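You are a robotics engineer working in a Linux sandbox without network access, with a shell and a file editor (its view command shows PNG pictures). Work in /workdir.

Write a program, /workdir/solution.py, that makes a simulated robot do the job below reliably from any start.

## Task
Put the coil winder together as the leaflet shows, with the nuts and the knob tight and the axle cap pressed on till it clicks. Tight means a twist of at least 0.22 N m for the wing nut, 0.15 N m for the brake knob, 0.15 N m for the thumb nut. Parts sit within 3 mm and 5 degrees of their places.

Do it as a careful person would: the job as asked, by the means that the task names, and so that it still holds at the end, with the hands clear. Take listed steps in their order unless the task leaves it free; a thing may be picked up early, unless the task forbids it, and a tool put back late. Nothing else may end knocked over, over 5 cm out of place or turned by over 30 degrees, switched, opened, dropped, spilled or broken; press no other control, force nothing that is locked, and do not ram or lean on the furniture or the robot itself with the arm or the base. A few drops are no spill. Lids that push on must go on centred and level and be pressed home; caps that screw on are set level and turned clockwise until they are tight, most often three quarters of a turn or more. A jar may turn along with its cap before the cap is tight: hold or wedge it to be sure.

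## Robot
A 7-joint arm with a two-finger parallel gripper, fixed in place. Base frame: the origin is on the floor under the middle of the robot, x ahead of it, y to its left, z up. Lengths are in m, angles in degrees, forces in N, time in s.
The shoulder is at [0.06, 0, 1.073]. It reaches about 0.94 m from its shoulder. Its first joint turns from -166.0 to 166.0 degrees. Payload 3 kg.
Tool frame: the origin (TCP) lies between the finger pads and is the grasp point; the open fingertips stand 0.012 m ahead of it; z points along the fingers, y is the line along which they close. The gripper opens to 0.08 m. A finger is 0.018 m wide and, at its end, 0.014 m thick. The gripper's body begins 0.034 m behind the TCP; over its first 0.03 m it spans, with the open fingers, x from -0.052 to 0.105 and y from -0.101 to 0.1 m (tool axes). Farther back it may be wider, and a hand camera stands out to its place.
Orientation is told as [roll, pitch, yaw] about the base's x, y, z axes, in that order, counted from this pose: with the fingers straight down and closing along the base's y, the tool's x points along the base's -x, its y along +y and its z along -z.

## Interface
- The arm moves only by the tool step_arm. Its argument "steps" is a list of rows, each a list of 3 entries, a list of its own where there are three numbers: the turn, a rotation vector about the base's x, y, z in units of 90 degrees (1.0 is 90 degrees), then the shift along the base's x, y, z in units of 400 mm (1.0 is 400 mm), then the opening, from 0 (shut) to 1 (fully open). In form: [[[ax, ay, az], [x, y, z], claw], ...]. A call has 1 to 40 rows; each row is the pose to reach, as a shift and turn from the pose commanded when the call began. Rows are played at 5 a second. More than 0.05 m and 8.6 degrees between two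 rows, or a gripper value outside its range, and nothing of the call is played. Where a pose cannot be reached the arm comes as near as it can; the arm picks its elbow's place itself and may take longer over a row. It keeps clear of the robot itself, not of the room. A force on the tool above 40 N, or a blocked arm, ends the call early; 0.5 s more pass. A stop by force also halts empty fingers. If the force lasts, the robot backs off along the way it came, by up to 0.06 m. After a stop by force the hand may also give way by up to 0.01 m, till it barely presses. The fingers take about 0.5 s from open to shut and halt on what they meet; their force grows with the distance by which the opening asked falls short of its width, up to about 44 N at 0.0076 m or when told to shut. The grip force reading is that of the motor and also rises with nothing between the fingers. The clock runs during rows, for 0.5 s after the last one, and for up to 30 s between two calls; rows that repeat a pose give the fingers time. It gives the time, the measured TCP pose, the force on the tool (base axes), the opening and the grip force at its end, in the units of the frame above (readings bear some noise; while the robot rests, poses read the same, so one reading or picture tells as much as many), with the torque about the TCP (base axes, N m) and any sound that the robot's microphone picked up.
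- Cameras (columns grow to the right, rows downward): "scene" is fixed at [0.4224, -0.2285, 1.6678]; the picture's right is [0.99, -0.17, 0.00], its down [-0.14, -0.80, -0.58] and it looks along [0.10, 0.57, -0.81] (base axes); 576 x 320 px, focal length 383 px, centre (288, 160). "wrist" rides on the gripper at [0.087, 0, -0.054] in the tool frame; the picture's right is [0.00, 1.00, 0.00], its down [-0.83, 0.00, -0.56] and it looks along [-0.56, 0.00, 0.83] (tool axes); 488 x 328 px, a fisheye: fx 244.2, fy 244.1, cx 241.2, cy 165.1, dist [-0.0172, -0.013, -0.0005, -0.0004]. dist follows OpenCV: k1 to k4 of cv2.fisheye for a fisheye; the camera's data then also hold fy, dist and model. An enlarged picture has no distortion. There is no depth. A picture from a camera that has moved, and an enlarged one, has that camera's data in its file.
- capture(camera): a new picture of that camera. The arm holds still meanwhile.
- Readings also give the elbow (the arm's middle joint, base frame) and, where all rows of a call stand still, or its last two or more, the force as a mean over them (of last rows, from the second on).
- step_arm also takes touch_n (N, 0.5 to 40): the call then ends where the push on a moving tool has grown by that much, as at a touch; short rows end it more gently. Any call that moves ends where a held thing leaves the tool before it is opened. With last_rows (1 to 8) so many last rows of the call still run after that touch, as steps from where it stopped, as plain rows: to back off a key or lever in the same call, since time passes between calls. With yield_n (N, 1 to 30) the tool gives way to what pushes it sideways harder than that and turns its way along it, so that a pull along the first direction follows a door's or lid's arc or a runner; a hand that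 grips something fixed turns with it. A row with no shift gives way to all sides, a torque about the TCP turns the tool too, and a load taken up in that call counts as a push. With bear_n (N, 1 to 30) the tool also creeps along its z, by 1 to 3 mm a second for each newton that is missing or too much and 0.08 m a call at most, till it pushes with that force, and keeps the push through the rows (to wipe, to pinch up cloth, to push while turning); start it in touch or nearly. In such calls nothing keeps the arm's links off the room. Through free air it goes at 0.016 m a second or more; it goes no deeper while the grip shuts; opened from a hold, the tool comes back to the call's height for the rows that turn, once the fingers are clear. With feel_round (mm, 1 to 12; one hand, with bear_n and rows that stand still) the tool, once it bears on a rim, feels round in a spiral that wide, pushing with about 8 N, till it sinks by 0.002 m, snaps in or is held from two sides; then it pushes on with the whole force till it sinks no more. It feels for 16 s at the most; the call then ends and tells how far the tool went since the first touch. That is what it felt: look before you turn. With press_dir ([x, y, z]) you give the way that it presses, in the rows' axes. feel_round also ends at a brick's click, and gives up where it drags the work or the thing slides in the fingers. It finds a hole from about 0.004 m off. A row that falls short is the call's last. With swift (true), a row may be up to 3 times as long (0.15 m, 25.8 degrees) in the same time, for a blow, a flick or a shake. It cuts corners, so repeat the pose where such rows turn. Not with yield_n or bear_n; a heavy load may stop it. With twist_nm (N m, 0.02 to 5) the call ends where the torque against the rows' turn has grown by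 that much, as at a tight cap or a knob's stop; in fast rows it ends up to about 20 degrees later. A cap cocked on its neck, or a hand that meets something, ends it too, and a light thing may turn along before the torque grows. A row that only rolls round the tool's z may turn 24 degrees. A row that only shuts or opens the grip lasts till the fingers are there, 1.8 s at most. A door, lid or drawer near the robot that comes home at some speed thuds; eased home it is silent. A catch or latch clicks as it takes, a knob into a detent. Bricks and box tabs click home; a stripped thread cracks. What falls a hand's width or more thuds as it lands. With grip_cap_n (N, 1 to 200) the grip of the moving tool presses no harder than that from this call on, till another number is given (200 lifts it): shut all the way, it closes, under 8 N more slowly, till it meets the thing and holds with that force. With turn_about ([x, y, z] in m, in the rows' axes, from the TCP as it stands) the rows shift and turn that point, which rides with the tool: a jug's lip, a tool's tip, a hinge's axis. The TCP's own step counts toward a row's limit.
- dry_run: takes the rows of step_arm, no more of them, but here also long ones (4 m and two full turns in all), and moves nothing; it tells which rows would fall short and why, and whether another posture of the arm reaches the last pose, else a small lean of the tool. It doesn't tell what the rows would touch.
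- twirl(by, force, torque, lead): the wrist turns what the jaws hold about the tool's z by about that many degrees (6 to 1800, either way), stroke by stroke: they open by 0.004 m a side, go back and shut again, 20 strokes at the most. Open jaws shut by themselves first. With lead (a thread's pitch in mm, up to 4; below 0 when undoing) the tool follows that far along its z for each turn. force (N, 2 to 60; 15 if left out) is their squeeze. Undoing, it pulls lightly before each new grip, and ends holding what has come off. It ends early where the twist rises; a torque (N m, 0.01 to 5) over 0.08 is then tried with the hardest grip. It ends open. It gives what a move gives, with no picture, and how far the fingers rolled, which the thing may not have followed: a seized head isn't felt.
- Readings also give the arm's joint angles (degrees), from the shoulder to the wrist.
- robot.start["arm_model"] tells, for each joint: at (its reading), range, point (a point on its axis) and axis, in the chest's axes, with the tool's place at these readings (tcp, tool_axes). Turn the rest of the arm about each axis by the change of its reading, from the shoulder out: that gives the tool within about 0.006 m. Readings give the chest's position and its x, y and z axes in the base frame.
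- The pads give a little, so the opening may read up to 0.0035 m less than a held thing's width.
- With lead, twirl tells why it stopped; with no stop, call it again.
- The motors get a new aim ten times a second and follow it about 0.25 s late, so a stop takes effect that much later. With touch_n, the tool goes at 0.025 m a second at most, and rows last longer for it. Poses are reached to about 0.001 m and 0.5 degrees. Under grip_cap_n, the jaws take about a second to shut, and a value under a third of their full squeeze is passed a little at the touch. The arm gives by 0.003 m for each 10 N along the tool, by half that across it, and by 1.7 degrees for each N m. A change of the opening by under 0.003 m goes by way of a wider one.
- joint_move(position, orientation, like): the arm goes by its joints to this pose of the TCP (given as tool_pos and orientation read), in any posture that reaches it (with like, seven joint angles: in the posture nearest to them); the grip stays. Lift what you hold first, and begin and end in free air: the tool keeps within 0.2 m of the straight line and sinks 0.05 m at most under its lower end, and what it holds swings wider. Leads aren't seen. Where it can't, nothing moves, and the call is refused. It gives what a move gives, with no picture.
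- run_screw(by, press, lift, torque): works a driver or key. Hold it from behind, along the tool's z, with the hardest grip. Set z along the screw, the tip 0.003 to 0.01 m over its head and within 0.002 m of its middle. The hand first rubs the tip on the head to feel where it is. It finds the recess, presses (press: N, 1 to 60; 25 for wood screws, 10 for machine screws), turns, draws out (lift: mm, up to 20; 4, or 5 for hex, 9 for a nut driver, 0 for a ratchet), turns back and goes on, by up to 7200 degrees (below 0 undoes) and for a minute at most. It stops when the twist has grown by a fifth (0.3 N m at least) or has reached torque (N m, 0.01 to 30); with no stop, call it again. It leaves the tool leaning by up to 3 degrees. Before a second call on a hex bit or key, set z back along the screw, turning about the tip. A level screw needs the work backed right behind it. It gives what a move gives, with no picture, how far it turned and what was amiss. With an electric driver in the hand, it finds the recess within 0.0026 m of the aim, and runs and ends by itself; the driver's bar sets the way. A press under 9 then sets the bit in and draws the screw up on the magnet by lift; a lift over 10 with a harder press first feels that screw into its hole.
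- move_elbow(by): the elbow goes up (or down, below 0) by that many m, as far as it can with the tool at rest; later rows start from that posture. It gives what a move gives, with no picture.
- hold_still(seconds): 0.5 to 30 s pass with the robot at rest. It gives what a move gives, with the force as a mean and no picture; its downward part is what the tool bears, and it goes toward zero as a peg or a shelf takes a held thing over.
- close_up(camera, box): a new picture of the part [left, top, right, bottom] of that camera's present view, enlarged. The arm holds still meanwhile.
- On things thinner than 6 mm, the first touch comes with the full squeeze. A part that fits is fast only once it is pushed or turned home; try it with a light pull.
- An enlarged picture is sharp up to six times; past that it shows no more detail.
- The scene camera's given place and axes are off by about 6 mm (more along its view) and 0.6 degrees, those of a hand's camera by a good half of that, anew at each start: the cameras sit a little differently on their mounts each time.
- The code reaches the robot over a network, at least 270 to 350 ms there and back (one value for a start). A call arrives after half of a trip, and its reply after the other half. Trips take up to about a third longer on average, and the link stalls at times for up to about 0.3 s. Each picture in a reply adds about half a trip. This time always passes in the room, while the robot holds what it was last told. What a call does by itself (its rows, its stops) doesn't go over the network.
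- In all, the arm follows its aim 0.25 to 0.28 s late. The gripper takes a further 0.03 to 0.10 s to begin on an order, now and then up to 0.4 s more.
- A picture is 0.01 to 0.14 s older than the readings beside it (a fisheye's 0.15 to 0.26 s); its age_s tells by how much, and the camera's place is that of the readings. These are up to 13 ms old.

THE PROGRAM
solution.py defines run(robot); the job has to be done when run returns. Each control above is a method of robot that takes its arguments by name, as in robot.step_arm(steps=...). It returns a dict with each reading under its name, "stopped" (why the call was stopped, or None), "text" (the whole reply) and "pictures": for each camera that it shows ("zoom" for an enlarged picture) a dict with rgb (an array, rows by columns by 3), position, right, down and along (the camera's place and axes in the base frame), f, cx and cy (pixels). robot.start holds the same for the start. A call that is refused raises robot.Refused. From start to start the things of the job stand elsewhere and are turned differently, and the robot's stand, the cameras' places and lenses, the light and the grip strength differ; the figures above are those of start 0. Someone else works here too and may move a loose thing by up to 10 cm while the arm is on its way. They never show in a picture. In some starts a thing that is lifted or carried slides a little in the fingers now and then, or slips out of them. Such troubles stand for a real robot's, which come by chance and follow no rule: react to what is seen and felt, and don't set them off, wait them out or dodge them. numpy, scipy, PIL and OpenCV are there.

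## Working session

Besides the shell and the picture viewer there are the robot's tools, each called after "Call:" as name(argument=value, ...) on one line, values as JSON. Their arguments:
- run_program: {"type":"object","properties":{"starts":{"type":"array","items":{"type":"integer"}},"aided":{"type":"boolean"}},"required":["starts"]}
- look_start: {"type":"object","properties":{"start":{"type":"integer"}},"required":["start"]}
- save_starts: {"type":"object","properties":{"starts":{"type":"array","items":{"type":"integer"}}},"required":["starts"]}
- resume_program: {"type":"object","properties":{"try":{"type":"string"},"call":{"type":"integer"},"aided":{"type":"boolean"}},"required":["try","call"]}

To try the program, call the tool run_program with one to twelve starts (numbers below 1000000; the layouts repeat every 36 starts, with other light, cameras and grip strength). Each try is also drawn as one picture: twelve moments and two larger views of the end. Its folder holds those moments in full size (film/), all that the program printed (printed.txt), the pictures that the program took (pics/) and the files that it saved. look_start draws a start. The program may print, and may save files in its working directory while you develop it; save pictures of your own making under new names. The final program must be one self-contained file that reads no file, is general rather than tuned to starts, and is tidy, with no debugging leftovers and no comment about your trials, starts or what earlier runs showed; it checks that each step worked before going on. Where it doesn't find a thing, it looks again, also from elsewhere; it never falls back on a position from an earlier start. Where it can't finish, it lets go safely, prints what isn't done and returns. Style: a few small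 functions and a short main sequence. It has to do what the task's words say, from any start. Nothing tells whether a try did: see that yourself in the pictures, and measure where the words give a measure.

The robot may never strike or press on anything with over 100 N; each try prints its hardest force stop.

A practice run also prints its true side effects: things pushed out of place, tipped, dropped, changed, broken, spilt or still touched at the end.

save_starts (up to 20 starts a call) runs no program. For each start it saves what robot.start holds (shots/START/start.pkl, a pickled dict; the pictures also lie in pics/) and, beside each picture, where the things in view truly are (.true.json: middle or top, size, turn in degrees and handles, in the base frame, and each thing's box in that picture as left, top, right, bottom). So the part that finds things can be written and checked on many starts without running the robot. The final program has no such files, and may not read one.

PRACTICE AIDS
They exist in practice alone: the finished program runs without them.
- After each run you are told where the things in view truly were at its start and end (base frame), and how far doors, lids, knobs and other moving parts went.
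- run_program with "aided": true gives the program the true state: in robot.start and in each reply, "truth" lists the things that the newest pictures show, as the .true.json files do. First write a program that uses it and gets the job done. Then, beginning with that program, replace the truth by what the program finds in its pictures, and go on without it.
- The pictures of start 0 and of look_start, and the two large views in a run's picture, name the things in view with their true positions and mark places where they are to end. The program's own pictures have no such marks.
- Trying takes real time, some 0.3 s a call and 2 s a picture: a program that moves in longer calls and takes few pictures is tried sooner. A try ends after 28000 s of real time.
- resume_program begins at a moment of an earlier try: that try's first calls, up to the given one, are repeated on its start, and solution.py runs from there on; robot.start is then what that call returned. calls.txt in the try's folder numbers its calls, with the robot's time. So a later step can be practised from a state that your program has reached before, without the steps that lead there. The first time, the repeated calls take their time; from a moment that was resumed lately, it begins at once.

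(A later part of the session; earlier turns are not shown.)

```bash
cd /workdir && cat src/b.py
```

```text
@dataclass(frozen=True)
class Drum:
    """An upright cylinder; without a bottom, just a circle."""
    radius: float
    top: float
    bottom: float = None
    x: float = 0.0
    y: float = 0.0

    @property
    def tip(self):
        return np.array([self.x, self.y, self.top], float)

    def outline(self, eye):
        """Rows of a point and a tangent along the edges that are seen from eye."""
        facing = direction(eye - self.tip)
        turn = np.linspace(-180, 180, 4 * int(np.sqrt(self.radius) * 2.5), endpoint=False)
        rim = np.c_[self.tip + self.radius * toward(facing + turn), toward(facing + turn + 90)]
        if self.bottom is None:
            return rim
        near, drop = np.abs(turn) < 90, np.r_[UP * (self.top - self.bottom), 0, 0, 0]
        count = int(2.5 * np.sqrt(drop[2]) * spread(eye - self.tip) / np.linalg.norm(eye - self.tip))
        sides = [np.r_[self.tip + self.radius * toward(facing + side), UP] - drop * (i + 0.5) / count
                 for side in (-90, 90) for i in range(count)]
        return np.vstack([rim[near | (eye[2] > self.top)], (rim - drop)[near | (eye[2] < self.bottom)], *sides])


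@dataclass(frozen=True)
class Line:
    """Straight edges through the given corners."""
    corners: tuple

    def outline(self, eye):
        corners, rows = np.array(self.corners, float), []
        for start, edge in zip(corners, np.diff(corners, axis=0)):
            length = np.linalg.norm(edge)
            count = int(1.5 * np.sqrt(length))
            rows += [np.r_[start + edge * (i + 0.5) / count, edge / length] for i in range(count)]
        return np.array(rows)


def outline(view, shapes, at, axes):
    rows = np.vstack([shape.outline((view.at - at) @ axes) for shape in shapes])
    return at + rows[:, :3] @ axes.T, rows[:, 3:] @ axes.T


def match(view, shapes, at, axes, shifts, blur):
    """How well the shapes' edges agree with the picture at each shift, from -1 to 1."""
    points, tangents = outline(view, shapes, at, axes)
    along = (view.project(points + 0.1 * tangents) - view.project(points)) @ [1, 1j]
    doubled = np.exp(2j * np.angle(along))
    seen = view.sample(view.edges(blur), points + shifts[:, None])
    return (seen[..., 0] @ doubled.real + seen[..., 1] @ doubled.imag) / len(points)


def locate(view, shapes, at, span, turns=(np.eye(3),), plane=np.eye(3)):
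    """Score, place and axes of the shapes' best match within span of at, in the plane's x and y."""
    pixel = np.linalg.norm(at - view.at) / view.focal
    step = max(pixel, span / 14)
    while True:
        blur = float(np.clip(round(0.7 * step / pixel), 1, 6))
        shifts = grid(0, span, span, step).reshape(-1, 3) @ plane.T
        scores = np.array([match(view, shapes, at, axes, shifts, blur) for axes in turns])
        turn, shift = np.unravel_index(scores.argmax(), scores.shape)
        at = at + shifts[shift]
        if step < 0.5 * pixel:
            return scores.max(), at, turns[turn]
        span, step = 1.4 * step, step / 3


ROLLER_PINS = [Drum(3, 29.5, 16, x, y) for x, y in ((-30, -10.25), (-15, 10.25), (0, -10.25), (15, 10.25), (30, -10.25))]
COVER_STUDS = [Drum(3, 44, 16, 0, y) for y in (-34, 34)]
BRAKE_STUD = Drum(3, 58.4, 16, -74, 0)
SPOOL_STUD = Drum(4, 81.2, 16, -137, 12)
BUSHING = Drum(11, 36.3, 16, 98, 4)
AXLE = Drum(5, 60, 16, 133, 24)
PIN_TIPS = [Drum(3, 28.5, None, pin.x, pin.y) for pin in ROLLER_PINS]
STUD_SHOULDERS = [Drum(5.5, 28.5, None, stud.x, stud.y) for stud in COVER_STUDS]
LANDMARKS = [*PIN_TIPS, replace(BUSHING, radius=4.2, bottom=None), replace(AXLE, top=59.2, bottom=None)]


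@dataclass(frozen=True, eq=False)
class Kind:
    """A sort of part. Its origin is the middle of its foot."""
    name: str
    colour: str
    body: Drum
    marks: tuple
    period: int = 0
    stands_at: float = 0.0

    @property
    def shapes(self):
        return self.marks if self is COVER else (self.body, *self.marks)

    @property
    def extent(self):
        return {COVER: 50, WING_NUT: 21, MANDREL: 28}.get(self, self.body.radius)


@dataclass(eq=False)
class Part:
    kind: Kind
    at: np.ndarray
    axes: np.ndarray
    score: float = 0.0
    evidence: float = 0.0

    @property
    def face(self):
        return self.at + self.axes @ self.kind.body.tip

    def rim(self):
        return self.face + 0.8 * self.kind.body.radius * toward(np.arange(0.0, 360, 15)) @ self.axes.T


def ring(radius, z, y=0.0):
    return Drum(radius, z, None, 0, y)


COVER_EDGE = ((26, 43), (26, 20), (29.5, 20), (29.5, -20), (26, -20), (26, -43), (-26, -43))
COVER_MARKS = (*(Line([(s * x, s * y, 8) for x, y in COVER_EDGE]) for s in (-1, 1)), ring(3.5, 8, -34), ring(3.5, 8, 34))
WINGS = tuple(Line([(11.5 * s, y, 18), (17 * s, y, 20), (21 * s, y, 15)]) for s in (-1, 1) for y in (-2, 2))
ROLLER = Kind("grooved roller", "grey", Drum(11, 11.6, 0), (ring(3.25, 12),))
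COVER = Kind("roller cover", "yellow", Drum(29.5, 8, 0), COVER_MARKS, 180)
THUMB_NUT = Kind("thumb nut", "yellow", Drum(11, 8.2, 0), (ring(3.3, 9), ring(10.2, 9)))
FELT = Kind("felt pad", "red", Drum(14, 7.6, 0), (ring(3.3, 8),))
SPRING = Kind("steel spring", "grey", Drum(6, 19.3, 0.7), (ring(5.2, 19.7), Drum(6, 19.3, 10)))
KNOB = Kind("brake knob", "grey", Drum(13.8, 11.3, 0), (ring(3.3, 12),))
CORK = Kind("cork disc", "tan", Drum(23.9, 7.6, 0), (ring(4.45, 8),))
SPOOL = Kind("wire spool", "white", Drum(29, 50, 0), (ring(4.45, 50),))
WING_NUT = Kind("wing nut", "grey", Drum(9, 10.5, 0), (ring(4.25, 11.1), *WINGS, *WINGS), 180)
WHEEL = Kind("hand wheel", "blue", Drum(29, 13.3, 0), (ring(5.25, 16), ring(25.2, 15.5), Drum(4.9, 42.5, 16, 20)), 360)
CAP = Kind("axle cap", "white", Drum(9, 13, 0), ())
MANDREL = Kind("winding mandrel", "yellow", Drum(10.6, 33.3, 18), (Drum(3.4, 123.4, 34),) * 2, stands_at=8)
KINDS = (ROLLER, COVER, THUMB_NUT, FELT, SPRING, KNOB, CORK, SPOOL, WING_NUT, WHEEL, CAP, MANDREL)


def colours(view):
    """Masks of the kit's colours, judged against the wood of the table."""
    red, green, blue = np.moveaxis(np.log(cv2.GaussianBlur(view.rgb.astype(np.float32), (0, 0), 0.8) + 10), 2, 0)
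    tones = np.array([red - green, blue - green, green])
    wood = (tones[0] > 0.17) & (tones[0] < 0.5) & (tones[1] > -0.5) & (tones[1] < -0.05)
    if wood.any():
        tones -= np.median(tones[:, wood], 1)[:, None, None]
    warm, cool, light = tones
    grey = (cool - warm > 0.27) & (warm > -0.42) & (cool < 0.45)
    masks = dict(grey=grey, white=grey & (light > 0.45), yellow=cool < -0.32, red=warm > 0.25, blue=cool > 0.45,
                 tan=(cool > -0.32) & (cool < -0.07) & (light > 0.15),
                 wood=(np.hypot(warm, cool) < 0.16) & (np.abs(light) < 0.8))
    return {name: mask.astype(np.float32) for name, mask in masks.items()}


def spots(view, mask, kind, middle, span):
    """Places around middle where the mask has a patch as large as the kind's top."""
    step, radius = 2, kind.body.radius
    places = grid(at_height(middle, kind.stands_at), span + radius, span + radius, step)
    distance = spread(grid(0, radius + 10, radius + 10, step))
    inside, around = distance < radius, (distance > radius + 4) & (distance < radius + 10)
    kernel = (inside / inside.sum() - 0.8 * around / around.sum()).astype(np.float32)
    fit = cv2.filter2D(view.sample(mask, places + kind.body.tip), -1, kernel)
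    fit = cv2.GaussianBlur(fit, (0, 0), radius / 4 / step)
    peaks = (fit > 0.16) & (fit == cv2.dilate(fit, inside.astype(np.uint8)))
    return places[peaks][np.argsort(-fit[peaks])]


def fit_part(view, kind, at, span):
    """The best match of an upright part of that kind near the place."""
    yaws = np.arange(0, kind.period or 1, 10 if kind is WHEEL else 5)
    score, at, axes = locate(view, kind.shapes, at, span, [spin("z", yaw) for yaw in yaws])
    if kind.period:
        score, at, axes = locate(view, kind.shapes, at, 1, [axes @ spin("z", yaw) for yaw in np.arange(-5, 5.1, 0.5)])
    return Part(kind, at, axes, score, (score - 0.2) * len(outline(view, kind.shapes, at, axes)[0]))


def detect(view, middle, span, hidden):
    """The parts that the picture shows around middle."""
    masks, guesses, parts = colours(view), [], []
    for kind in KINDS:
        places = [at for at in spots(view, masks[kind.colour], kind, middle, span) if not hidden(view, at)]
        guesses += [fit_part(view, kind, at, {COVER: 20, MANDREL: 12}.get(kind, 7)) for at in places[:10]]
    for guess in sorted(guesses, key=lambda part: -part.evidence):
        pixel = np.linalg.norm(guess.face - view.at) / view.focal
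        apart = [np.linalg.norm(view.project(guess.face) - view.project(part.face)) * pixel
                 > 0.8 * (guess.kind.body.radius + part.kind.body.radius) for part in parts]
        if guess.score > 0.25 and all(apart):
            parts.append(guess)
    return parts


def best_rectangle(mask, places, size, yaws):
    """Fill, middle and yaw of the rectangle that best fits the mask, which is sampled at the places."""
    step, best = places[0, 1, 0] - places[0, 0, 0], (-np.inf, None, None)
    for yaw in yaws:
        beyond = (np.abs(grid(0, 260, 260, step) @ spin("z", yaw))[..., :2] - np.array(size) / 2).max(2)
        kernel = ((beyond < 0) * 1.5 - (beyond < 25) * 0.5) / (beyond < 0).sum()
        fill = cv2.filter2D(mask, -1, kernel.astype(np.float32), borderType=cv2.BORDER_REPLICATE)
        if fill.max() > best[0]:
            best = (fill.max(), at_height(places.reshape(-1, 3)[fill.argmax()], 0), yaw)
    return best


def find_plate(arm, view):
    """Lays the work frame on the green plate, if the picture shows it."""
    places = grid(at_height(arm.shoulder, PLATE_TOP), 900, 900, 4)
    red, green, blue = np.moveaxis(view.sample(cv2.blur(view.rgb, (3, 3)), places).astype(np.float32), 2, 0)
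    mask = ((green > 1.12 * red + 3) & (green > 0.95 * blue)).astype(np.float32)
    mask -= (np.minimum(red, blue) > 140) | (blue > 1.3 * green)
    fill, middle, yaw = best_rectangle(mask, places, PLATE_SIZE, range(0, 180, 2))
    if fill < 0.6:
        return False
    if toward(yaw + 90) @ (middle - arm.shoulder) < 0:
        yaw -= 180
    arm.move_frame(middle - spin("z", yaw) @ PLATE_MIDDLE, yaw)
    return True


def search_plate(arm):
    """Finds the plate roughly and brings the hand's camera over it."""
    found = find_plate(arm, arm.scene()) or find_plate(arm, arm.look())
    for bearing in (0, 45, 90, -45, -90):
        arm.move(arm.outlook(np.zeros(3) if found else arm.to_work(at_height(600 * toward(bearing), TABLE_HEIGHT))))
        above, found = found, find_plate(arm, arm.look())
        if above and found:
            return
    raise Trouble("the winder's plate is not in sight")


def sight_landmarks(view, span):
    """Pairs of a point of the plate and the pixel that shows it."""
    def shown(mark, margin):
        return np.abs(view.project(mark.tip) - len(view.rgb) / 2).max() < len(view.rgb) / 2 - margin

    if span > 10:
        score, at, axes = locate(view, PIN_TIPS + STUD_SHOULDERS, np.zeros(3), span, [spin("z", a) for a in range(-4, 5, 2)])
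        return [(pin.tip, view.project(at + axes @ pin.tip)) for pin in PIN_TIPS if shown(pin, 60) and score > 0.2]
    fits = [(mark, *locate(view, [mark], np.zeros(3), span)) for mark in LANDMARKS if shown(mark, 25)]
    return [(mark.tip, view.project(at + mark.tip)) for mark, score, at, _ in fits if score > 0.33]


def calibrate(arm):
    """Fits the camera's mount and the plate's place to pictures of its pins from several sides."""
    shots = [(arm.look(28 * UP, 150).picture, arm.at, arm.axes)]
    for x, z, side in ((0, 150, 90), (-110, 150, 180), (110, 115, 180), (0, 115, 270), (110, 115, 350), (-110, 150, 350)):
        at = np.array([x, -5.0, z])
        arm.move(Pose(at, arm.bearing(at) + side))
        for point in [28 * UP] + [(BUSHING.tip + AXLE.tip) / 2] * (x > 0):
            shots.append((arm.look(point, 125).picture, arm.at, arm.axes))

    def views(fit):
        turn, mount = spin("z", fit[8]), CAMERA_AXES @ spin("xyz", fit[3:6])
        return [View(picture, (at + axes @ (CAMERA_AT + fit[:3]) - [*fit[6:8], 0]) @ turn, turn.T @ axes @ mount)
                for picture, at, axes in shots]

    def errors(fit, sightings):
        return np.concatenate([(view.project(point) - pixel) * np.linalg.norm(point - view.at) / view.focal
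                               for view, seen in zip(views(fit), sightings) for point, pixel in seen] + [0.1 * fit[3:6]])

    fit = np.zeros(9)
    for span in (30, 4, 2):
        sightings = [sight_landmarks(view, span) for view in views(fit)]
        result = least_squares(errors, fit, loss="soft_l1", f_scale=0.3, args=(sightings,))
        fit = result.x
    print("calibration", fit.round(2), len(result.fun), np.percentile(np.abs(result.fun), [50, 90, 100]).round(2))  #DEV
    if (np.abs(result.fun) < 0.6).sum() < 45:
        raise Trouble("the winder's pins cannot be made out")
    arm.mount_at, arm.mount_axes = CAMERA_AT + fit[:3], CAMERA_AXES @ spin("xyz", fit[3:6])
    arm.move_frame(np.array([*fit[6:8], 0]), fit[8])


@dataclass
class Leaflet:
    """The leaning card; at is the middle of the line on which it stands."""
    at: np.ndarray
    axes: np.ndarray
    HALF_WIDTH, HEIGHT, DEPTH, LEAN = 210.0, 270.0, 140.0, 0.44

    def distance(self, points):
        x, y, z = np.moveaxis((points - self.at) @ self.axes, -1, 0)
        return np.max([np.abs(x) - self.HALF_WIDTH, 0.9 * (self.LEAN * z - y), y - self.DEPTH, z - self.HEIGHT], 0)

    def hides(self, view, point):
        return self.distance(np.linspace(point, view.at, 80)).min() < 0


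def find_leaflet(view):
    places = grid(np.array([0.0, 170, 0]), 450, 140, 3)
    paper = view.sample(1 - colours(view)["wood"], places)
    paper[(np.abs(places[..., 0]) < 210) & (places[..., 1] < 82)] = 0
    fill, middle, yaw = best_rectangle(paper, places, (2 * Leaflet.HALF_WIDTH + 10, 60), range(-20, 21))
    side, up = Leaflet.HALF_WIDTH, 130
    rim = Line([(-side, Leaflet.LEAN * up, up), (-side, 0, 1), (0, 0, 1), (side, 0, 1), (side, Leaflet.LEAN * up, up)])
    _, at, axes = locate(view, [rim], middle - 30 * toward(yaw + 90), 8, [spin("z", yaw + d / 2) for d in range(-3, 4)])
    return Leaflet(at, axes)
```

```bash
cd /workdir && cat src/c.py src/rec.py; cat dev.py nt.py lg.py mk.sh
```

```text
def hand_balls(opening):
    """Rows of x, y, z and radius of balls that fill the hand, in the tool's frame."""
    gap = opening / 2
    fingers = [(x, s * (gap + y), FINGERTIP - 2, 2) for s in (-1, 1) for x in (-7, -2.3, 2.3, 7) for y in (2, 7, 12)]
    fingers += [(x, s * (gap + r), z, r) for s in (-1, 1) for x, z, r in ((-2, 2, 8), (2, 2, 8), (0, -8, 11), (0, -24, 14))]
    body = [(x, y, -44, 10) for x in (-11, 11) for y in np.linspace(-93, 93, 17)] + [(0, 0, -44, 10)]
    body += [(0, y, -76, 28) for y in np.linspace(-76, 76, 7)]
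    body += [(x, y, z, 9) for x in (-32, -45) for y in (-12, 0, 12) for z in (-53, -75)]
    camera = [(94, 0, -68, 23), (100, -9, -53, 8), (100, 9, -53, 8), (108, 0, -85, 18), (55, 0, -88, 13)]
    wrist = [(0, 0, -140, 55), (0, 0, -190, 60), (0, 0, -250, 60)]
    return np.array(fingers + body + camera + wrist)


def blocks_of(part):
    """Rows of x, y, yaw, half length, half width, rounding and top of blocks that enclose the part."""
    yaw = direction(part.axes[:, 0])
    own = {COVER: [(0, 29.5, 43, 0, 8)], WING_NUT: [(0, 0, 0, 9, 11), (0, 19, 0, 2, 20)],
           WHEEL: [(0, 0, 0, 29, 16), (20, 0, 0, 5, 44)], MANDREL: [(0, 0, 0, 28, 33), (0, 0, 0, 3.5, 124)]}
    return [(*(part.at + x * toward(yaw))[:2], yaw, length, width, rounding, part.at[2] + top) for x, length, width, rounding, top
            in own.get(part.kind, [(0, 0, 0, part.kind.body.radius, part.kind.body.top + 0.5)])]


PLATE_BLOCKS = [(*PLATE_MIDDLE[:2], 0, PLATE_SIZE[0] / 2, PLATE_SIZE[1] / 2, 0, PLATE_TOP), (*PLATE_MIDDLE[:2], 0, 202, 13, 0, 8)]
POSTS = [*ROLLER_PINS, *COVER_STUDS, *STUD_SHOULDERS, BRAKE_STUD, SPOOL_STUD, BUSHING, AXLE, replace(AXLE, radius=13, top=36)]


def block_distance(points, blocks):
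    x, y, yaw, length, width, rounding, top = np.array(blocks, np.float32).T
    flat = (points[..., :1] - x + 1j * (points[..., 1:2] - y)) * np.exp(-1j * np.radians(yaw))
    beyond = np.abs(flat.real) - length, np.abs(flat.imag) - width
    side = np.hypot(*np.maximum(beyond, 0)) + np.minimum(np.maximum(*beyond), 0) - rounding
    return np.maximum(side, points[..., 2:] - top).min(-1)


class Bench:
    """What is known to stand on the table, and the ways around it."""

    def __init__(self, arm, leaflet):
        self.arm, self.leaflet = arm, leaflet
        self.loose, self.fitted = [], []

    def blocks(self, wary=False):
        """With wary, tall loose things count as if they might have been moved."""
        loose = [block for part in self.loose for block in blocks_of(part)]
        if wary:
            loose = [(*block[:5], block[5] + 100 * (block[6] > 40), block[6]) for block in loose]
        return (loose + PLATE_BLOCKS + [(post.x, post.y, 0, 0, 0, post.radius, post.top) for post in POSTS]
                + [block for part in self.fitted for block in blocks_of(part)] + [(*self.arm.shoulder[:2], 0, 0, 0, 110, 600)])

    def clearance(self, poses, balls, wary=False):
        """How far the balls stay from everything at each of the poses."""
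        blocks, gaps = self.blocks(wary), []
        for pose in poses:
            points = pose.at + balls[:, :3] @ pose.axes.T
            table = np.where(balls[:, 2] < -20, points[:, 2], np.inf)
            gaps.append((np.min([block_distance(points, blocks), self.leaflet.distance(points) - 4, table], 0) - balls[:, 3]).min())
        return np.array(gaps)

    def travel(self, goal):
        """Goes up, across and down to the goal, no higher than it takes to pass everything."""
        arm, start = self.arm, self.arm.aim
        balls = hand_balls(max(arm.opening, arm.aim_opening))
        if arm.held:
            balls = np.vstack([balls, arm.held.balls()])
        detour = [replace(pose, at=np.minimum(pose.at, [np.inf, -10, np.inf])) for pose in (start, goal)]
        for z in np.arange(max(start.at[2], goal.at[2]), 420, 8):
            for stops in ([start, goal], [start, *detour, goal]):
                legs = [(a.level(z), b.level(z)) for a, b in zip(stops, stops[1:])]
                gaps = self.clearance([pose for leg in legs for pose in arm.path(*leg, pace=12)], balls, wary=True)
                if gaps.min() > np.clip(min(gaps[0], gaps[-1]) - 1, 1, 8):
                    if z > start.at[2] + 1:
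                        arm.move(start.level(z), 25)
                    if arm.adrift:
                        arm.anchor()
                    for _, stop in legs:
                        arm.move(stop)
                    if z > goal.at[2] + 1:
                        self.descend(goal, balls)
                    return
        raise Trouble("there is no free way")

    def descend(self, goal, balls):
        """Goes down briskly as far as nothing can be in the way, and from there by feel."""
        levels = [goal.level(z) for z in np.arange(goal.at[2], self.arm.aim_at[2], 10)]
        free = [pose for pose, gap in zip(levels, self.clearance(levels, balls, wary=True)) if gap > 5]
        if free:
            self.arm.move(free[0], 30)
        if self.arm.aim_at[2] > goal.at[2] + 1 and self.arm.feel(goal, 5) > 2:
            raise Trouble("something is in the way")

    def hidden(self, view, point):
        return self.leaflet.hides(view, point) or block_distance(at_height(point, -20), PLATE_BLOCKS) < 3

    def scan(self, middle, slant=0.4):
        """Looks at the table around middle and notes what stands there."""
        self.travel(self.arm.outlook(at_height(middle, 0), slant=slant))
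        view = self.arm.look(at_height(middle, 0), 310)
        wood = colours(view)["wood"]
        known = [part for part in self.loose if view.sample(wood, part.rim()[None]).mean() < 0.8]
        self.loose = []
        for part in sorted(known + detect(view, middle, 220, self.hidden), key=lambda part: -part.evidence):
            if all(spread(part.at - other.at) > 0.8 * (part.kind.extent + other.kind.extent) for other in self.loose):
                self.loose.append(part)

    def survey(self, slant=0.4):
        for row, y in enumerate((-170, 10, 190)):
            for x in (-460, -230, 0, 230, 460)[::(-1) ** row]:
                self.scan(np.array([x, y, 0.0]), slant)

    def find(self, kind):
        for slant in (0.1, 0.7, None):
            parts = [part for part in self.loose if part.kind is kind]
            if parts:
                return max(parts, key=lambda part: part.evidence)
            if slant:
                self.survey(slant)
        raise Trouble("it is nowhere to be seen")

    def free_spot(self, near):
        """A roomy place on the table by the plate, well within reach."""
        places = grid(np.array([0.0, -70, 0]), 340, 130, 10).reshape(-1, 3)
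        places = places[np.abs(spread(places - self.arm.shoulder) - 560) < 170]
        room = np.minimum(block_distance(places - 200 * UP, self.blocks()), block_distance(places + 50 * UP, [b for b in self.blocks() if b[6] > 100] ) - 50)
        return places[np.argmax(np.minimum(room, 70) - 0.02 * spread(places - near))]


import pickle as _pk, time as _tm, traceback as _tb, sys as _sys
class Recorder:
    def __init__(s, robot):
        s._r=robot; s.start=robot.start; s.Refused=robot.Refused; s.log=[]; s.tag=None; s.t0=_tm.time(); s._add('start',{},robot.start)
    def _add(s,name,kw,r):
        r=dict(r)
        if r.get('pictures'):
            r['pictures']={k:{**p,'rgb':cv2.imencode('.jpg',p['rgb'][...,::-1],[cv2.IMWRITE_JPEG_QUALITY,95,cv2.IMWRITE_JPEG_SAMPLING_FACTOR,0x111111])[1].tobytes()} for k,p in r['pictures'].items()}
        f=_sys._getframe(2); st=[]
        while f and len(st)<8 and f.f_code.co_name not in('run','_job'): st.append(f.f_code.co_name); f=f.f_back
        s.log.append(dict(name=name,kw=kw,r=r,tag=s.tag,stack=st[::-1]))
    def __getattr__(s,name):
        def call(**kw):
            r=getattr(s._r,name)(**kw); s._add(name,kw,r); return r
        return call
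_job=run
def run(robot):
    global REC
    REC=Recorder(robot)
    try: _job(REC)
    except Exception: print(_tb.format_exc())
    finally:
        _pk.dump(REC.log,open('log.pkl','wb'))
        print('## calls',len(REC.log),'sim',max(l['r'].get('time',0) for l in REC.log),'real',round(_tm.time()-REC.t0))
def note(*a,**kw):
    t=' '.join(x if isinstance(x,str) else str(np.round(x,2 if np.ndim(x)==0 else 1)) if x is not None else '-' for x in a)
    t=' '.join(t.split())
    if 'kind' in kw: kw['kind']=kw['kind'].name
    REC.log[-1].setdefault('notes',[]).append((t,kw))
import pickle,glob,time,sys,os
for _f in sorted(glob.glob('src/[a-e].py')): exec(compile(open(_f).read(),_f,'exec'))
np.set_printoptions(suppress=True,linewidth=200,precision=2)
class Stub: pass
def load(f):
    L=pickle.load(open(f,'rb')); last=None
    for i,l in enumerate(L):
        if 'tool_pos' in l['r']: last=l['r']
        l['reading']=last; l['i']=i
        for p in (l['r'].get('pictures') or {}).values():
            p['rgb']=np.ascontiguousarray(cv2.imdecode(np.frombuffer(p['rgb'],np.uint8),1)[...,::-1]); l['pic']=p
    r=Stub(); r.capture=lambda camera:L[0]['r']; r.hold_still=lambda seconds:L[0]['r']; arm=Arm(r)
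    if 'frame' in L[0]: arm.origin,arm.frame=L[0]['frame']
    if 'mount' in L[0]: arm.mount_at,arm.mount_axes=L[0]['mount']
    return arm,L
def V(arm,l):
    arm.reading=l['reading']; return arm.view(l['pic'])
def mont(ims,cols,scale=1,out='v/a.png'):
    ims=[cv2.resize(i,None,fx=scale,fy=scale,interpolation=cv2.INTER_AREA) for i in ims]
    h=max(i.shape[0] for i in ims);w=max(i.shape[1] for i in ims); M=np.zeros((h*-(-len(ims)//cols),w*cols,3),np.uint8)
    for k,i in enumerate(ims): M[k//cols*h:k//cols*h+i.shape[0],k%cols*w:k%cols*w+i.shape[1]]=i if i.ndim==3 else i[...,None]
    cv2.imwrite(out,M[...,::-1])
def dots(im,uv,c=(0,255,255),r=1):
    for u in uv.reshape(-1,2):
        if abs(u).max()<1e4: cv2.circle(im,tuple(int(round(x*16)) for x in u),int(r*16),c,-1,cv2.LINE_AA,4)
    return im
def label(im,t,at=(4,16),s=.55,c=(255,255,0)):
    cv2.putText(im,t,tuple(int(a) for a in at),0,s,(0,0,0),3,cv2.LINE_AA);cv2.putText(im,t,tuple(int(a) for a in at),0,s,c,1,cv2.LINE_AA); return im
import pickle,sys,glob,re
pat=sys.argv[2] if len(sys.argv)>2 else '.'
for f in sorted(glob.glob(f'runs/{sys.argv[1]}/log.pkl')):
    print('==',f.split('/')[1],end=' ')
    for i,l in enumerate(pickle.load(open(f,'rb'))):
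        for t,kw in l.get('notes',[]):
            if re.search(pat,t):
                for w in ('grooved ','steel ','brake ',' disc','wire ','hand ','axle ','winding ',' pad'): t=t.replace(w,'')
                print(('\n%d '%i if t.startswith(('hover','TROUBLE')) else '| ')+t,end=' ')
    print()
exec(open('dev.py').read())
f=sys.argv[1]; arm,L=load(f if f.endswith('pkl') else glob.glob(f'runs/*{f}/log.pkl')[0])
for l in L[int(sys.argv[2]):int(sys.argv[3])]:
    r=l['r']; kw={k:v for k,v in l['kw'].items() if k not in('steps','box','position','orientation','like','camera')}
    s=f"{l['i']} {'>'.join(x for x in l['stack'] if x not in('play','move','call'))[-34:]} {l['name'][:5]} {len(l['kw'].get('steps',[])) or ''} {' '.join(f'{k}={v}' for k,v in kw.items())}"
    if 'tool_pos' in r:
        arm.reading=r; A=arm.axes
        s+=f" t{r['time']:.0f} {arm.at.round(1)} h{(direction(A[:,1])+90)%360:.0f}/{np.degrees(np.arcsin(A[2,0])):.0f} F{(np.array(r['contact_force'])@arm.frame).round().astype(int)} T{r['ft_torque'][2]} o{r['opening']*1000:.1f} q{r['joint angles'][2]:.0f},{r['joint angles'][3]:.0f},{r['joint angles'][6]:.0f} {(r['stopped'] or '')[:70]} {'REACH' if 'out of reach' in r['text'] else ''} {r.get('heard','')}"
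    print(' '.join(s.split()))
cat src/[a-e].py src/rec.py > solution.py; python3 -c "import ast;ast.parse(open('solution.py').read())"; date
```

```bash
cd /workdir && cat src/d.py; ls runs | tail -20
```

```text
@dataclass(frozen=True)
class Hold:
    """A way to grip a part: the fingertips stand at height over its foot and x off its axis."""
    width: float
    height: float
    force: float = 20
    every: int = 10
    x: float = 0.0


HOLDS = {
    ROLLER: [Hold(22, 5)], COVER: [Hold(59, 1.5, 30, 180)], THUMB_NUT: [Hold(22, 2.5)], FELT: [Hold(28, 1.5)],
    SPRING: [Hold(12, 6, 10)], KNOB: [Hold(28, 2.5)], CORK: [Hold(48, 1.5)], SPOOL: [Hold(58, 34, 30)],
    WING_NUT: [Hold(18, 4, 20, 180), Hold(42, 6)], WHEEL: [Hold(58, 2.5, 30, 180), Hold(58, 2, 30), Hold(10, 24, 30, x=20)],
    CAP: [Hold(18, 4, 30)], MANDREL: [Hold(7, 100, 30)],
}


@dataclass(eq=False)
class Held:
    """A part in the fingers, with its place and axes in the tool's frame."""
    kind: Kind
    at: np.ndarray
    axes: np.ndarray
    tilt: float

    def balls(self):
        rim = [self.at + self.axes @ (share * self.kind.extent * toward(turn))
               for turn in np.arange(0.0, 360, 30) for share in (0.4, 1)]
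        return np.c_[rim, np.full(len(rim), 2.0)]

    def pose(self, foot, heading):
        """The pose of the tool that brings the part's foot to the place."""
        pose = Pose(foot, heading, self.tilt)
        return replace(pose, at=foot - pose.axes @ self.at)


def best_pose(bench, poses, opening, least):
    """Of the reachable poses with at least that much room, a roomy one that takes little turning."""
    arm = bench.arm
    poses = [pose for pose in poses if arm.reaches(pose) and arm.reaches(pose.raised(120))]
    gaps = bench.clearance(poses, hand_balls(opening))
    wide = bench.clearance(poses, hand_balls(opening + 24)[:24]) if poses else gaps
    body = bench.clearance(poses, hand_balls(opening)[32:])
    merits = [min(gap, 6) + 0.2 * min(side, 6) + 0.15 * min(back, 25) - 0.005 * abs(arm.roll(pose) - arm.roll(arm.aim))
              - 0.1 * abs(pose.tilt) if gap > least else -np.inf for pose, gap, side, back in zip(poses, gaps, wide, body)]
    return poses[np.argmax(merits)] if poses and max(merits) > -np.inf else None


def plan_grasp(bench, part):
    """The hold, the pose and the opening for taking the part, upright if that can be done."""
    yaw = direction(part.axes[:, 0]) + 90 * (part.kind is COVER)
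    for tilts in ((0,), (-8, 8), (-15, 15), (22,), (30,), (38,), (46,), (55,)):
        for hold in HOLDS[part.kind]:
            tip = part.at + part.axes @ [hold.x, 0, hold.height]
            poses = [Pose(tip + UP * (toward(abs(tilt)) @ [FINGERTIP, 9, 0]), yaw + turn, tilt)
                     for tilt in tilts for turn in range(0, 360, hold.every)]
            for slack in (14, 8):
                pose = best_pose(bench, poses, hold.width + slack, 2.5)
                if pose:
                    return hold, pose, hold.width + slack
    raise Trouble("the fingers cannot get at it")


def sight_held(arm):
    """Corrects where the part sits in the fingers from a picture; gives the size of the correction."""
    held = arm.held
    view = arm.look(arm.at + arm.axes @ (held.at + held.axes @ held.kind.body.tip), 2 * held.kind.body.radius + 30)
    expected = arm.at + arm.axes @ held.at
    shapes = (held.kind.body, Drum(4, 6, 0.5)) if held.kind is MANDREL else held.kind.shapes
    score, at, _ = locate(view, shapes, expected, 9, [arm.axes @ held.axes])
    held.at = (at - arm.at) @ arm.axes
    note("held", held.kind.name, score, (at - expected) @ arm.axes, arm.opening, at=at, axes=arm.axes @ held.axes, kind=held.kind)  #DEV
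    return np.linalg.norm(at - expected)


def grip(bench, part, hold, pose):
    """Goes down around the part and shuts the fingers on it."""
    arm = bench.arm
    if arm.feel(pose, 5) > 2:
        raise Trouble("the fingers met something on the way down")
    arm.fingers(0, hold.force)
    if not min(hold.width, 2 * part.kind.body.radius) - 4.5 < arm.opening < hold.width + 3:
        raise Trouble("the fingers did not get hold of it")
    bench.loose = [other for other in bench.loose if other is not part]
    at = (part.at - arm.at) @ arm.axes
    arm.held = Held(part.kind, at * [1, hold.x != 0, 1], arm.axes.T @ part.axes, pose.tilt)


def pick(bench, part):
    """Takes the part from the table; tells whether it is held the way it is fitted."""
    arm, kind = bench.arm, part.kind
    hold, pose, arm.aim_opening = plan_grasp(bench, part)
    hover = max(105, pose.at[2] + 70)
    bench.travel(pose.level(hover))
    view = arm.look(part.face + 30 * UP * (kind is MANDREL), 2 * kind.extent + 60)
    seen = fit_part(view, kind, part.at, 8)
    note("hover", kind.name, seen.score, seen.at - part.at, pose.heading % 360, pose.tilt, at=seen.at, axes=seen.axes, kind=kind)  #DEV
    if seen.score < 0.25 or view.sample(colours(view)[kind.colour], seen.rim()[None]).mean() < 0.4:
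        bench.loose.remove(part)
        raise Trouble("it is not where it was seen")
    part.at, part.axes = seen.at, seen.axes
    hold, pose, arm.aim_opening = plan_grasp(bench, part)
    bench.travel(pose.level(hover))
    grip(bench, part, hold, pose)
    sight_held(arm)
    arm.move(pose.raised(25), 8)
    return hold is HOLDS[kind][0] and (pose.tilt == 0 or kind is MANDREL)


def let_go(arm, rise=45):
    arm.held = None
    arm.fingers(arm.opening + 8)
    arm.move(arm.aim.raised(rise), 12)


def put_down(bench):
    """Stands the held part on a free place of the table."""
    arm, held = bench.arm, bench.arm.held
    spot = bench.free_spot(arm.at)
    pose = best_pose(bench, [held.pose(spot, heading) for heading in range(0, 360, 10)], arm.opening + 8, 2)
    if not pose:
        raise Trouble("there is no room to put it down")
    bench.travel(pose.raised(30))
    arm.feel(pose.raised(6), 5)
    arm.feel(pose.raised(-4), 1, 3)
    part = Part(held.kind, spot, spin("z", direction(pose.axes @ held.axes[:, 0])), evidence=100)
    let_go(arm)
    bench.loose.append(part)
    return part


def fetch(bench, kind):
    """Takes a part of that kind; one that is awkward to reach is first put down nearer."""
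    part = bench.find(kind)
    for _ in range(3):
        if pick(bench, part):
            return
        part = put_down(bench)
    raise Trouble("it cannot be gripped squarely")


def foot_height(arm):
    return (arm.at + arm.axes @ arm.held.at)[2]


def free_arc(bench, step):
    """The longest run of headings through which the hand can turn a nut, lowest first."""
    hold = HOLDS[step.kind][0]
    at = at_height(step.post.tip, step.seat + hold.height + FINGERTIP)
    headings = bench.arm.bearing(at) + 225 + np.arange(-140, 141, 5)
    free = bench.clearance([Pose(at, heading) for heading in headings], hand_balls(2 * step.kind.extent + 10)[32:]) > 4
    runs = [run[1:] for run in np.split(np.r_[0, headings], np.flatnonzero(~free) + 1)]
    run = max(runs, key=len)
    if len(run) < 19:
        raise Trouble("there is no room to turn it")
    return run[0], run[-1]


def set_on(bench, step):
    """Carries the held part to its post and finds the post with its hole."""
    arm, held = bench.arm, bench.arm.held
    if step.torque:
        headings = [free_arc(bench, step)[1]]
    elif step.kind.period:
        headings = np.arange(0, 360, step.kind.period) - direction(Pose(UP, 0).axes @ held.axes[:, 0])
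    else:
        headings = range(0, 360, 10)
    pose = best_pose(bench, [held.pose(at_height(step.post.tip, step.release), h) for h in headings], arm.opening + 8, -3)
    if not pose:
        raise Trouble("there is no room for the hand at its place")
    bench.travel(held.pose(step.post.tip + 14 * UP, pose.heading))
    sight_held(arm)
    top = held.pose(step.post.tip, pose.heading)
    arm.feel(top.raised(3), 2)
    note("aim", arm.at + arm.axes @ held.at - step.post.tip, pose.heading % 360)  #DEV
    arm.feel(top.raised(-4.5), 1)
    note("depth", step.post.top - foot_height(arm))  #DEV
    if foot_height(arm) > step.post.top - 2.5:
        arm.play([arm.aim] * 2, bear_n=8, feel_round=4)
        note("felt", step.post.top - foot_height(arm), arm.at - top.at, (arm.reading["stopped"] or "")[:90])  #DEV
        if not step.torque and foot_height(arm) > step.post.top - 2.5:
            arm.move(top.raised(10), 5)
            raise Trouble("it does not go on")


def slide_down(bench, step):
    arm = bench.arm
    way = foot_height(arm) - step.release
    if way > 6:
        arm.feel(arm.aim.raised(4 - way), 4)
    if foot_height(arm) > step.release + 0.7:
        arm.feel(arm.aim.raised(step.release - foot_height(arm)), 1.5)


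def press_home(bench, step):
    arm = bench.arm
    arm.fingers(0)
    for force in (12, 18, 26):
        arm.feel(arm.aim.raised(-14), 1, force)
        note("press", force, foot_height(arm), arm.reading.get("heard"))  #DEV
        if arm.reading.get("heard"):
            return
    raise Trouble("it does not click")


def turn_by(arm, degrees, pitch, **options):
    """Rolls the hand clockwise, going down with the thread."""
    start, count = arm.aim, int(abs(degrees) / 20) + 1
    turns = np.arange(1, count + 1) * degrees / count
    return arm.play([Pose(start.at - UP * pitch * turn / 360, start.heading - turn) for turn in turns], **options)


def screw_down(bench, step):
    """Runs a nut down stroke by stroke and tightens it."""
    arm, kind = bench.arm, step.kind
    low, high = free_arc(bench, step)
    stroke = high - low if kind is not WING_NUT else 180 if high - low >= 180 else 90
    turned = 0.0

    def left():
        return (arm.aim.heading - low + 30) % 360 - 30

    def regrip(by, force):
        arm.fingers(2 * kind.extent + 10)
        turn_by(arm, -by, 0)
        arm.fingers(0, force)

    for count in range(40):
        before = left()
        free = turn_by(arm, before, step.pitch, twist_nm=0.12)
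        turned += before - left()
        if count == 0:
            down = arm.aim
            arm.move(down.raised(2), 1)
            note("pull", arm.reading["contact_force"][2], arm.at - down.at)  #DEV
            arm.move(down, 1)
        if not free:
            note("stop", turned, arm.at - step.post.tip, (arm.reading["stopped"] or "")[:60])  #DEV
            break
        if turned > 3300:
            raise Trouble("it turns without getting tight")
        regrip(stroke, 20)
    arm.fingers(0)
    seq = []  #DEV
    for _ in range(40):
        if left() < 0:
            regrip(stroke, 200)
        turn_by(arm, 3, step.pitch)
        seq.append(arm.reading["ft_torque"][2])  #DEV
        if arm.reading["ft_torque"][2] > step.torque + 0.12:
            note("torque", *seq)  #DEV
            return
    note("torque", *seq)  #DEV
    raise Trouble("it does not get tight")


@dataclass(frozen=True)
class Step:
    """A part goes on a post; its foot is let go at the height release and ends at seat."""
    kind: Kind
    post: Drum
    seat: float
    release: float
    finish: object = slide_down
    torque: float = 0.0
    pitch: float = 1.0


STEPS = [
    *(Step(ROLLER, pin, 16, 24.5) for pin in ROLLER_PINS),
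    Step(COVER, Drum(0, 44), 29, 31),
    *(Step(THUMB_NUT, stud, 37, 37, screw_down, 0.15) for stud in COVER_STUDS),
    Step(FELT, BRAKE_STUD, 16, 19),
    Step(FELT, BRAKE_STUD, 24, 25),
    Step(SPRING, BRAKE_STUD, 32, 33),
    Step(KNOB, BRAKE_STUD, 52, 52, screw_down, 0.15),
    Step(CORK, SPOOL_STUD, 16, 39),
    Step(SPOOL, SPOOL_STUD, 24, 24.5),
    Step(WING_NUT, SPOOL_STUD, 74, 74, screw_down, 0.22, 1.25),
    Step(WHEEL, AXLE, 36, 36.5),
    Step(CAP, AXLE, 52, 52, press_home),
    Step(MANDREL, BUSHING, 18, 18.5),
]


def inspect(bench, step):
    """The part as it is seen on its post, or None."""
    arm = bench.arm
    seat = at_height(step.post.tip, step.seat)
    view = arm.look(seat + step.kind.body.tip, 2 * step.kind.extent + 60)
    part = fit_part(view, step.kind, seat, 3)
    note("check", step.kind.name, part.score, part.at - seat, direction(part.axes[:, 0]), at=part.at, axes=part.axes, kind=step.kind)  #DEV
    return part


def recover(bench):
    """Frees the hand after a mishap and looks at the place where it happened."""
    arm, place = bench.arm, bench.arm.at
    if arm.held and arm.opening > 3:
        put_down(bench)
    else:
        let_go(arm, 20)
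    bench.scan(place)


def carry_out(bench, step):
    arm = bench.arm
    for _ in range(5):
        try:
            fetch(bench, step.kind)
            set_on(bench, step)
            step.finish(bench, step)
            let_go(arm, 60)
            bench.fitted.append(inspect(bench, step))
            return
        except Trouble as trouble:
            print(f"{step.kind.name}: {trouble}")
            note("TROUBLE", step.kind.name, str(trouble), arm.at)  #DEV
            recover(bench)
    raise Trouble(f"the {step.kind.name} could not be fitted")


def explore(arm):
    search_plate(arm)
    calibrate(arm)
    arm.move(arm.outlook(np.zeros(3)))
    bench = Bench(arm, find_leaflet(arm.look()))
    REC.log[0].update(frame=(arm.origin, arm.frame), mount=(arm.mount_at, arm.mount_axes))  #DEV
    bench.survey()
    note("survey", len(bench.loose), *[f"{p.kind.name}:{p.score:.2f}" for p in bench.loose if p.score < .38])  #DEV
    return bench


def run(robot):
    arm, steps = Arm(robot), list(STEPS)
    try:
        bench = explore(arm)
        while steps:
            carry_out(bench, steps[0])
            steps.pop(0)
    except (Trouble, robot.Refused) as trouble:
        print(f"Stopped: {trouble}. Not done: {', '.join(step.kind.name for step in steps)}.")
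    arm.play(arm.path(arm.aim, arm.aim.level(max(240, arm.at[2]))))
011_start0
012_start1
012_start10
012_start13
013_start11
013_start15
013_start19
013_start2
013_start4
013_start5
013_start9
014_start10
014_start13
014_start2
015_start4
016_start0
016_start1
016_start10
016_start15
016_start2
```

```bash
cd /workdir && ls runs/016_start0 runs/016_start10; python3 nt.py '016_start0'; python3 nt.py '016_start2'; python3 nt.py '016_start10'; python3 lg.py 016_start10 60 90; cat runs/016_start15/printed.txt
```

```text
runs/016_start0:
calls.txt
film
film.png
log.pkl
pics
printed.txt
solution.py

runs/016_start10:
calls.txt
film
film.png
log.pkl
pics
printed.txt
solution.py
== 016_start0 | survey 18 
90 hover roller 0.7 [-0.6 -0.7 0. ] 280.0 0 | held roller 0.53 [ 0.1 -0.1 -0. ] 21.1 | held roller 0.47 [-0.1 -0. -0. ] 21.1 | aim [0.2 0.1 3.1] 200 | depth 4.6 | check roller 0.66 [0.1 0.2 0. ] 0.0 
110 hover roller 0.6 [-0.1 -0.2 0. ] 180.0 0 | held roller 0.58 [ 0.4 -0.1 -0. ] 21.6 | held roller 0.43 [-0. 0.1 -0. ] 21.6 | aim [0.2 0.3 3.7] 0 | depth 4.9 | check roller 0.65 [0.4 0.2 0. ] 0.0 
130 hover roller 0.67 [-0.6 -0.3 0. ] 350.0 0 | held roller 0.51 [-0.9 0.2 -0. ] 21.1 | held roller 0.42 [ 0.2 -0.2 0. ] 21.1 | aim [ 0.3 -0.3 2.8] 320 | depth 4.0 | check roller 0.64 [ 0.5 -0.1 0. ] 0.0 
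153 hover roller 0.65 [ 0. -0.2 0. ] 300.0 0 | held roller 0.5 [-0.2 -0.1 -0. ] 21.1 | held roller 0.45 [-0.3 0. 0. ] 21.1 | aim [-0.6 0.4 3.3] 0 | depth 4.7 | check roller 0.66 [0.5 0.4 0. ] 0.0 
175 hover roller 0.58 [ 0.1 -0.3 0. ] 20.0 0 | held roller 0.49 [ 0.3 -0.1 0. ] 21.1 | held roller 0.36 [0. 0. 0.] 21.1 | aim [-0.1 0.1 3.2] 330 | depth 4.1 | check roller 0.65 [ 0.3 -0.2 0. ] 0.0 
197 hover roller cover 0.79 [-0.4 0. 0. ] 259.5 0 | held roller cover 0.66 [ 0.6 -0. 0. ] 58.1 | held roller cover 0.61 [0. 0. 0.] 57.8 | aim [-0.7 0.6 2.9] 270.12 | depth 4.3 | check roller cover 0.54 [0. 0.7 0. ] 0.5 
220 hover thumb nut 0.49 [-0.1 -0.4 0. ] 290.0 0 | held thumb nut 0.52 [ 0.1 -0.1 -0. ] 21.9 | held thumb nut 0.47 [0. 0. 0.] 21.9 | aim [-0.6 0.3 3.6] 94.12 | depth 0.3 | felt 0.3 [ 0. 0.3 -0.3] stopped in row 2: it sank and bears again, or is held from two sides; the commanded pose i | pull -5.4 [0.3 0.1 0.4] | stop 2060.7 [ 0.4 -0.1 8.4] stopped in row 7: the torque grew by the amount asked; the c | torque 0.19 0.19 0.2 0.28 | check thumb nut 0.49 [-0.2 0.3 0. ] 0.0 
281 hover thumb nut 0.55 [-0.8 -0.4 0. ] 340.0 0 | held thumb nut 0.5 [ 0.1 -0.1 -0. ] 22.0 | held thumb nut 0.42 [0.1 0. 0. ] 22.0 | aim [ 0.4 -0.1 2.5] 94.21 | depth 0.3 | felt 0.2 [-0.1 0.2 -0.2] stopped in row 2: it sank and bears again, or is held from two sides; the commanded pose i | pull -5.1 [-0.1 -0.1 0.3] | stop 2057.9 [0.2 0.2 9. ] stopped in row 7: the torque grew by the amount asked; the c | torque 0.12 0.13 0.05 0.19 0.25 0.23 0.41 | check thumb nut 0.53 [-0.1 0.3 0. ] 0.0 
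343 hover felt 0.68 [ 0.2 -0.5 0. ] 80.0 8 | held felt 0.5 [-0.3 -0. -0. ] 26.6 | held felt 0.48 [-0.1 -0. -0. ] 26.6 | aim [-0.1 0.1 3.1] 40 | depth 4.2 | check felt 0.59 [0.7 0.3 0. ] 0.0 
366 hover felt 0.68 [-0.7 -0.2 0. ] 50.0 0 | held felt 0.51 [-0.1 -0.1 -0. ] 26.7 | held felt 0.42 [-0.1 -0.1 -0. ] 26.7 | aim [ 0.1 -0.3 2.8] 30 | depth 4.1 | check felt 0.48 [-0.1 -0.4 0. ] 0.0 
388 hover spring 0.48 [-1.3 -0.8 0. ] 10.0 0 | held spring 0.46 [-0.4 0.1 -0. ] 11.8 | held spring 0.43 [ 0. -0.1 -0. ] 11.8 | aim [ 0.3 -0.2 3.4] 200 | depth 4.6 | check spring 0.5 [ 0.1 -0.4 0. ] 0.0 
410 hover knob 0.43 [ 0.1 -0.7 0. ] 200.0 0 | held knob 0.53 [-0.1 -0. 0. ] 26.4 | held knob 0.41 [0. 0. 0.] 26.4 | aim [0.1 0.2 2.6] 100.82 | depth 0.7 | felt 0.8 [ 0.2 0.1 -0.8] stopped in row 2: it sank and bears again, or is held from two sides; the commanded pose i | pull -4.5 [-0.3 -0.3 0.2] | stop 2061.8 [-0.5 0.2 8.3] stopped in row 7: the torque grew by the amount asked; the c | torque 0.11 0.1 0.08 0.07 0.06 0.14 0.17 0.1 0.21 0.25 0.24 0.27 0.27 0.41 | check knob 0.4 [0.1 0. 0. ] 0.0 
479 hover cork 0.66 [-0.3 -0.8 0. ] 280.0 0 | held cork 0.47 [-0.9 -0. 0. ] 47.4 | held cork 0.41 [0. 0. 0.] 47.4 | aim [-0.2 -0.5 2.6] 320 | depth 4.4 | check cork 0.59 [-0.4 0.4 0. ] 0.0 
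502 hover spool 0.61 [ 0.1 -0.4 0. ] 340.0 0 | held spool 0.51 [-0.2 -0. 0. ] 57.2 | held spool 0.48 [0. 0. 0.] 57.2 | aim [1.4 0.3 2.3] 320 | depth 4.8 | check spool 0.49 [ 0.5 -0.1 0. ] 0.0 
529 hover wing nut 0.53 [ 0.2 -0.4 0. ] 246.0 -15 | held wing nut 0.25 [ 0.9 0.1 -0.2] 17.3 
550 hover wing nut 0.56 [0.3 1.3 0. ] 249.96 0 | held wing nut 0.47 [ 0.1 -0. -0. ] 17.2 | held wing nut 0.41 [ 0.1 0.1 -0. ] 17.2 | aim [0.6 0. 3. ] 106.16 | depth 0.4 | felt 1.98 [ 0.5 -1.2 -2. ] stopped in row 2: it sank and bears again, or is held from two sides; the commanded pose i | pull -7.9 [-0.9 2.2 0.1] | stop 1953.2 [ 0.8 -0.8 8.1] stopped in row 5: the torque grew by the amount asked; the c | torque 0.16 0.26 0.13 0.31 0.13 0.27 0.31 0.26 0.22 0.23 0.4 | check wing nut 0.4 [ 0.2 -0.2 0. ] 134.0 
630 hover wheel 0.45 [ 0.1 -0.2 0. ] 78.5 30 
630 TROUBLE wheel the fingers cannot get at it [304. 165.7 109.1] 
== 016_start2 | survey 20 spring:0.27 cap:0.27 
90 hover roller 0.66 [0.2 0. 0. ] 270.0 0 | held roller 0.51 [-0.1 -0.2 -0. ] 20.8 | held roller 0.46 [-0. -0. 0.] 20.8 | aim [-0.1 0.2 2.6] 200 | depth 4.9 | check roller 0.57 [-0.1 -0.1 0. ] 0.0 
111 hover roller 0.65 [ 0.3 -0.1 0. ] 250.0 0 | held roller 0.46 [ 0.1 -0.2 0. ] 20.9 
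119 TROUBLE roller it slipped out of the fingers [-16.2 10.5 61.1] 
130 hover roller 0.6 [-0.2 0.4 0. ] 240.0 0 | held roller 0.48 [-0.1 -0.1 0. ] 20.8 
139 TROUBLE roller it slipped out of the fingers [-13.5 -8.8 77.1] 
150 hover roller 0.62 [ 0.1 -0.1 0. ] 280.0 0 | held roller 0.54 [-0.1 -0.1 0. ] 21.0 | held roller 0.5 [ 0. -0. 0.] 21.0 | aim [ 0.1 -0.1 3. ] 0 | depth 4.5 | check roller 0.58 [0.1 0. 0. ] 0.0 
172 hover roller 0.54 [-0.1 0.1 0. ] 350.0 0 | held roller 0.54 [-0.1 -0.2 -0. ] 21.1 | held roller 0.34 [2. 0. 0.] 20.8 | aim [-0.5 -0.9 3.6] 320 | depth -1.5 | felt 5.2 [ 1.6 -1.9 -5.2] stopped in row 2: it sank and bears again, or is held from two sides; the commanded pose i | check roller 0.59 [ 0.4 -0.1 0. ] 0.0 
300 TROUBLE roller it is nowhere to be seen [391.5 34.4 345.7] 
414 TROUBLE roller it is nowhere to be seen [390.9 37.6 348. ] 
528 TROUBLE roller it is nowhere to be seen [391.6 34.4 346.5] 
642 TROUBLE roller it is nowhere to be seen [391.5 35.7 346.7] 
756 TROUBLE roller it is nowhere to be seen [390.2 33.4 346.3] 
== 016_start10 
== 016_start10 
60 explore>survey>scan>travel step_ 6 t98 [ 0.4 -55.8 326.6] h271/0 F[-1 0 1] T-0.02 o80.0 q52,139,-22
61 explore>survey>scan>look>settle hold_ seconds=0.5 t99 [ 0.5 -55.9 326.6] h271/0 F[1 1 0] T0.03 o80.0 q52,139,-22
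62 explore>survey>scan>look close
63 explore>survey>scan>travel step_ 6 t102 [-201.3 -49.8 324.8] h296/0 F[0 0 1] T-0.02 o80.0 q66,130,-22
64 explore>survey>scan>look>settle hold_ seconds=0.5 t103 [-200.6 -49.7 325.2] h295/0 F[ 0 -1 0] T0.02 o80.0 q66,130,-22
65 explore>survey>scan>look close
66 explore>survey>scan>travel step_ 6 t107 [-414.3 -37.1 325.5] h313/0 F[-1 0 0] T0.01 o80.0 q108,102,-20
67 explore>survey>scan>look>settle hold_ seconds=0.5 t108 [-414.1 -37.2 325.6] h313/0 F[0 0 0] T-0.01 o80.0 q107,102,-20
68 explore>survey>scan>look close
69 explore>survey>scan>travel step_ 1 t112 [-414.5 -38.2 331.3] h313/0 F[0 0 0] T-0.02 o80.0 q107,102,-19
70 explore>survey>scan>travel step_ 4 t115 [-408.6 114.1 331.9] h305/-3 F[-1 0 1] T-0.01 o80.0 q119,72,-19
71 explore>survey>scan>look>settle hold_ seconds=0.5 t116 [-408.6 114.1 331.9] h305/-3 F[0 0 0] T-0.01 o80.0 q119,72,-19
72 explore>survey>scan>look close
73 explore>survey>scan>travel step_ 6 t119 [-208.3 127.6 331. ] h289/0 F[0 0 1] T0.0 o80.0 q109,92,-22
74 explore>survey>scan>travel>descend step_ 1 t121 [-207.9 128.2 325.8] h289/0 F[1 0 0] T0.03 o80.0 q109,92,-22
75 explore>survey>scan>look>settle hold_ seconds=0.5 t122 [-208. 128.1 325.7] h289/0 F[ 0 -1 0] T0.01 o80.0 q109,93,-22
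76 explore>survey>scan>look close
77 explore>survey>scan>travel step_ 6 t126 [ 0.3 123.8 326.1] h271/0 F[-1 0 0] T-0.02 o80.0 q101,103,-24
78 explore>survey>scan>look>settle hold_ seconds=0.5 t127 [ 0.2 123.9 326.1] h271/0 F[ 0 0 -1] T0.03 o80.0 q101,103,-24
79 explore>survey>scan>look close
80 explore>survey>scan>travel step_ 6 t129 [ 59.7 124.8 326.2] h265/0 F[-1 0 1] T0.0 o80.0 q91,100,-32 REACH
81 step_ 1 t130 [ 59.6 124.7 326.3] h265/0 F[ 0 -1 0] T0.02 o80.0 q91,100,-32
calibration [-5.43  5.98  1.53  0.44 -1.06  1.43  1.64 -0.91 -2.91] 47 [0.37 1.3  3.21]
Stopped: the winder's pins cannot be made out. Not done: grooved roller, grooved roller, grooved roller, grooved roller, grooved roller, roller cover, thumb nut, thumb nut, felt pad, felt pad, steel spring, brake knob, cork disc, wire spool, wing nut, hand wheel, axle cap, winding mandrel.
## calls 32 sim 44.5 real 39
```

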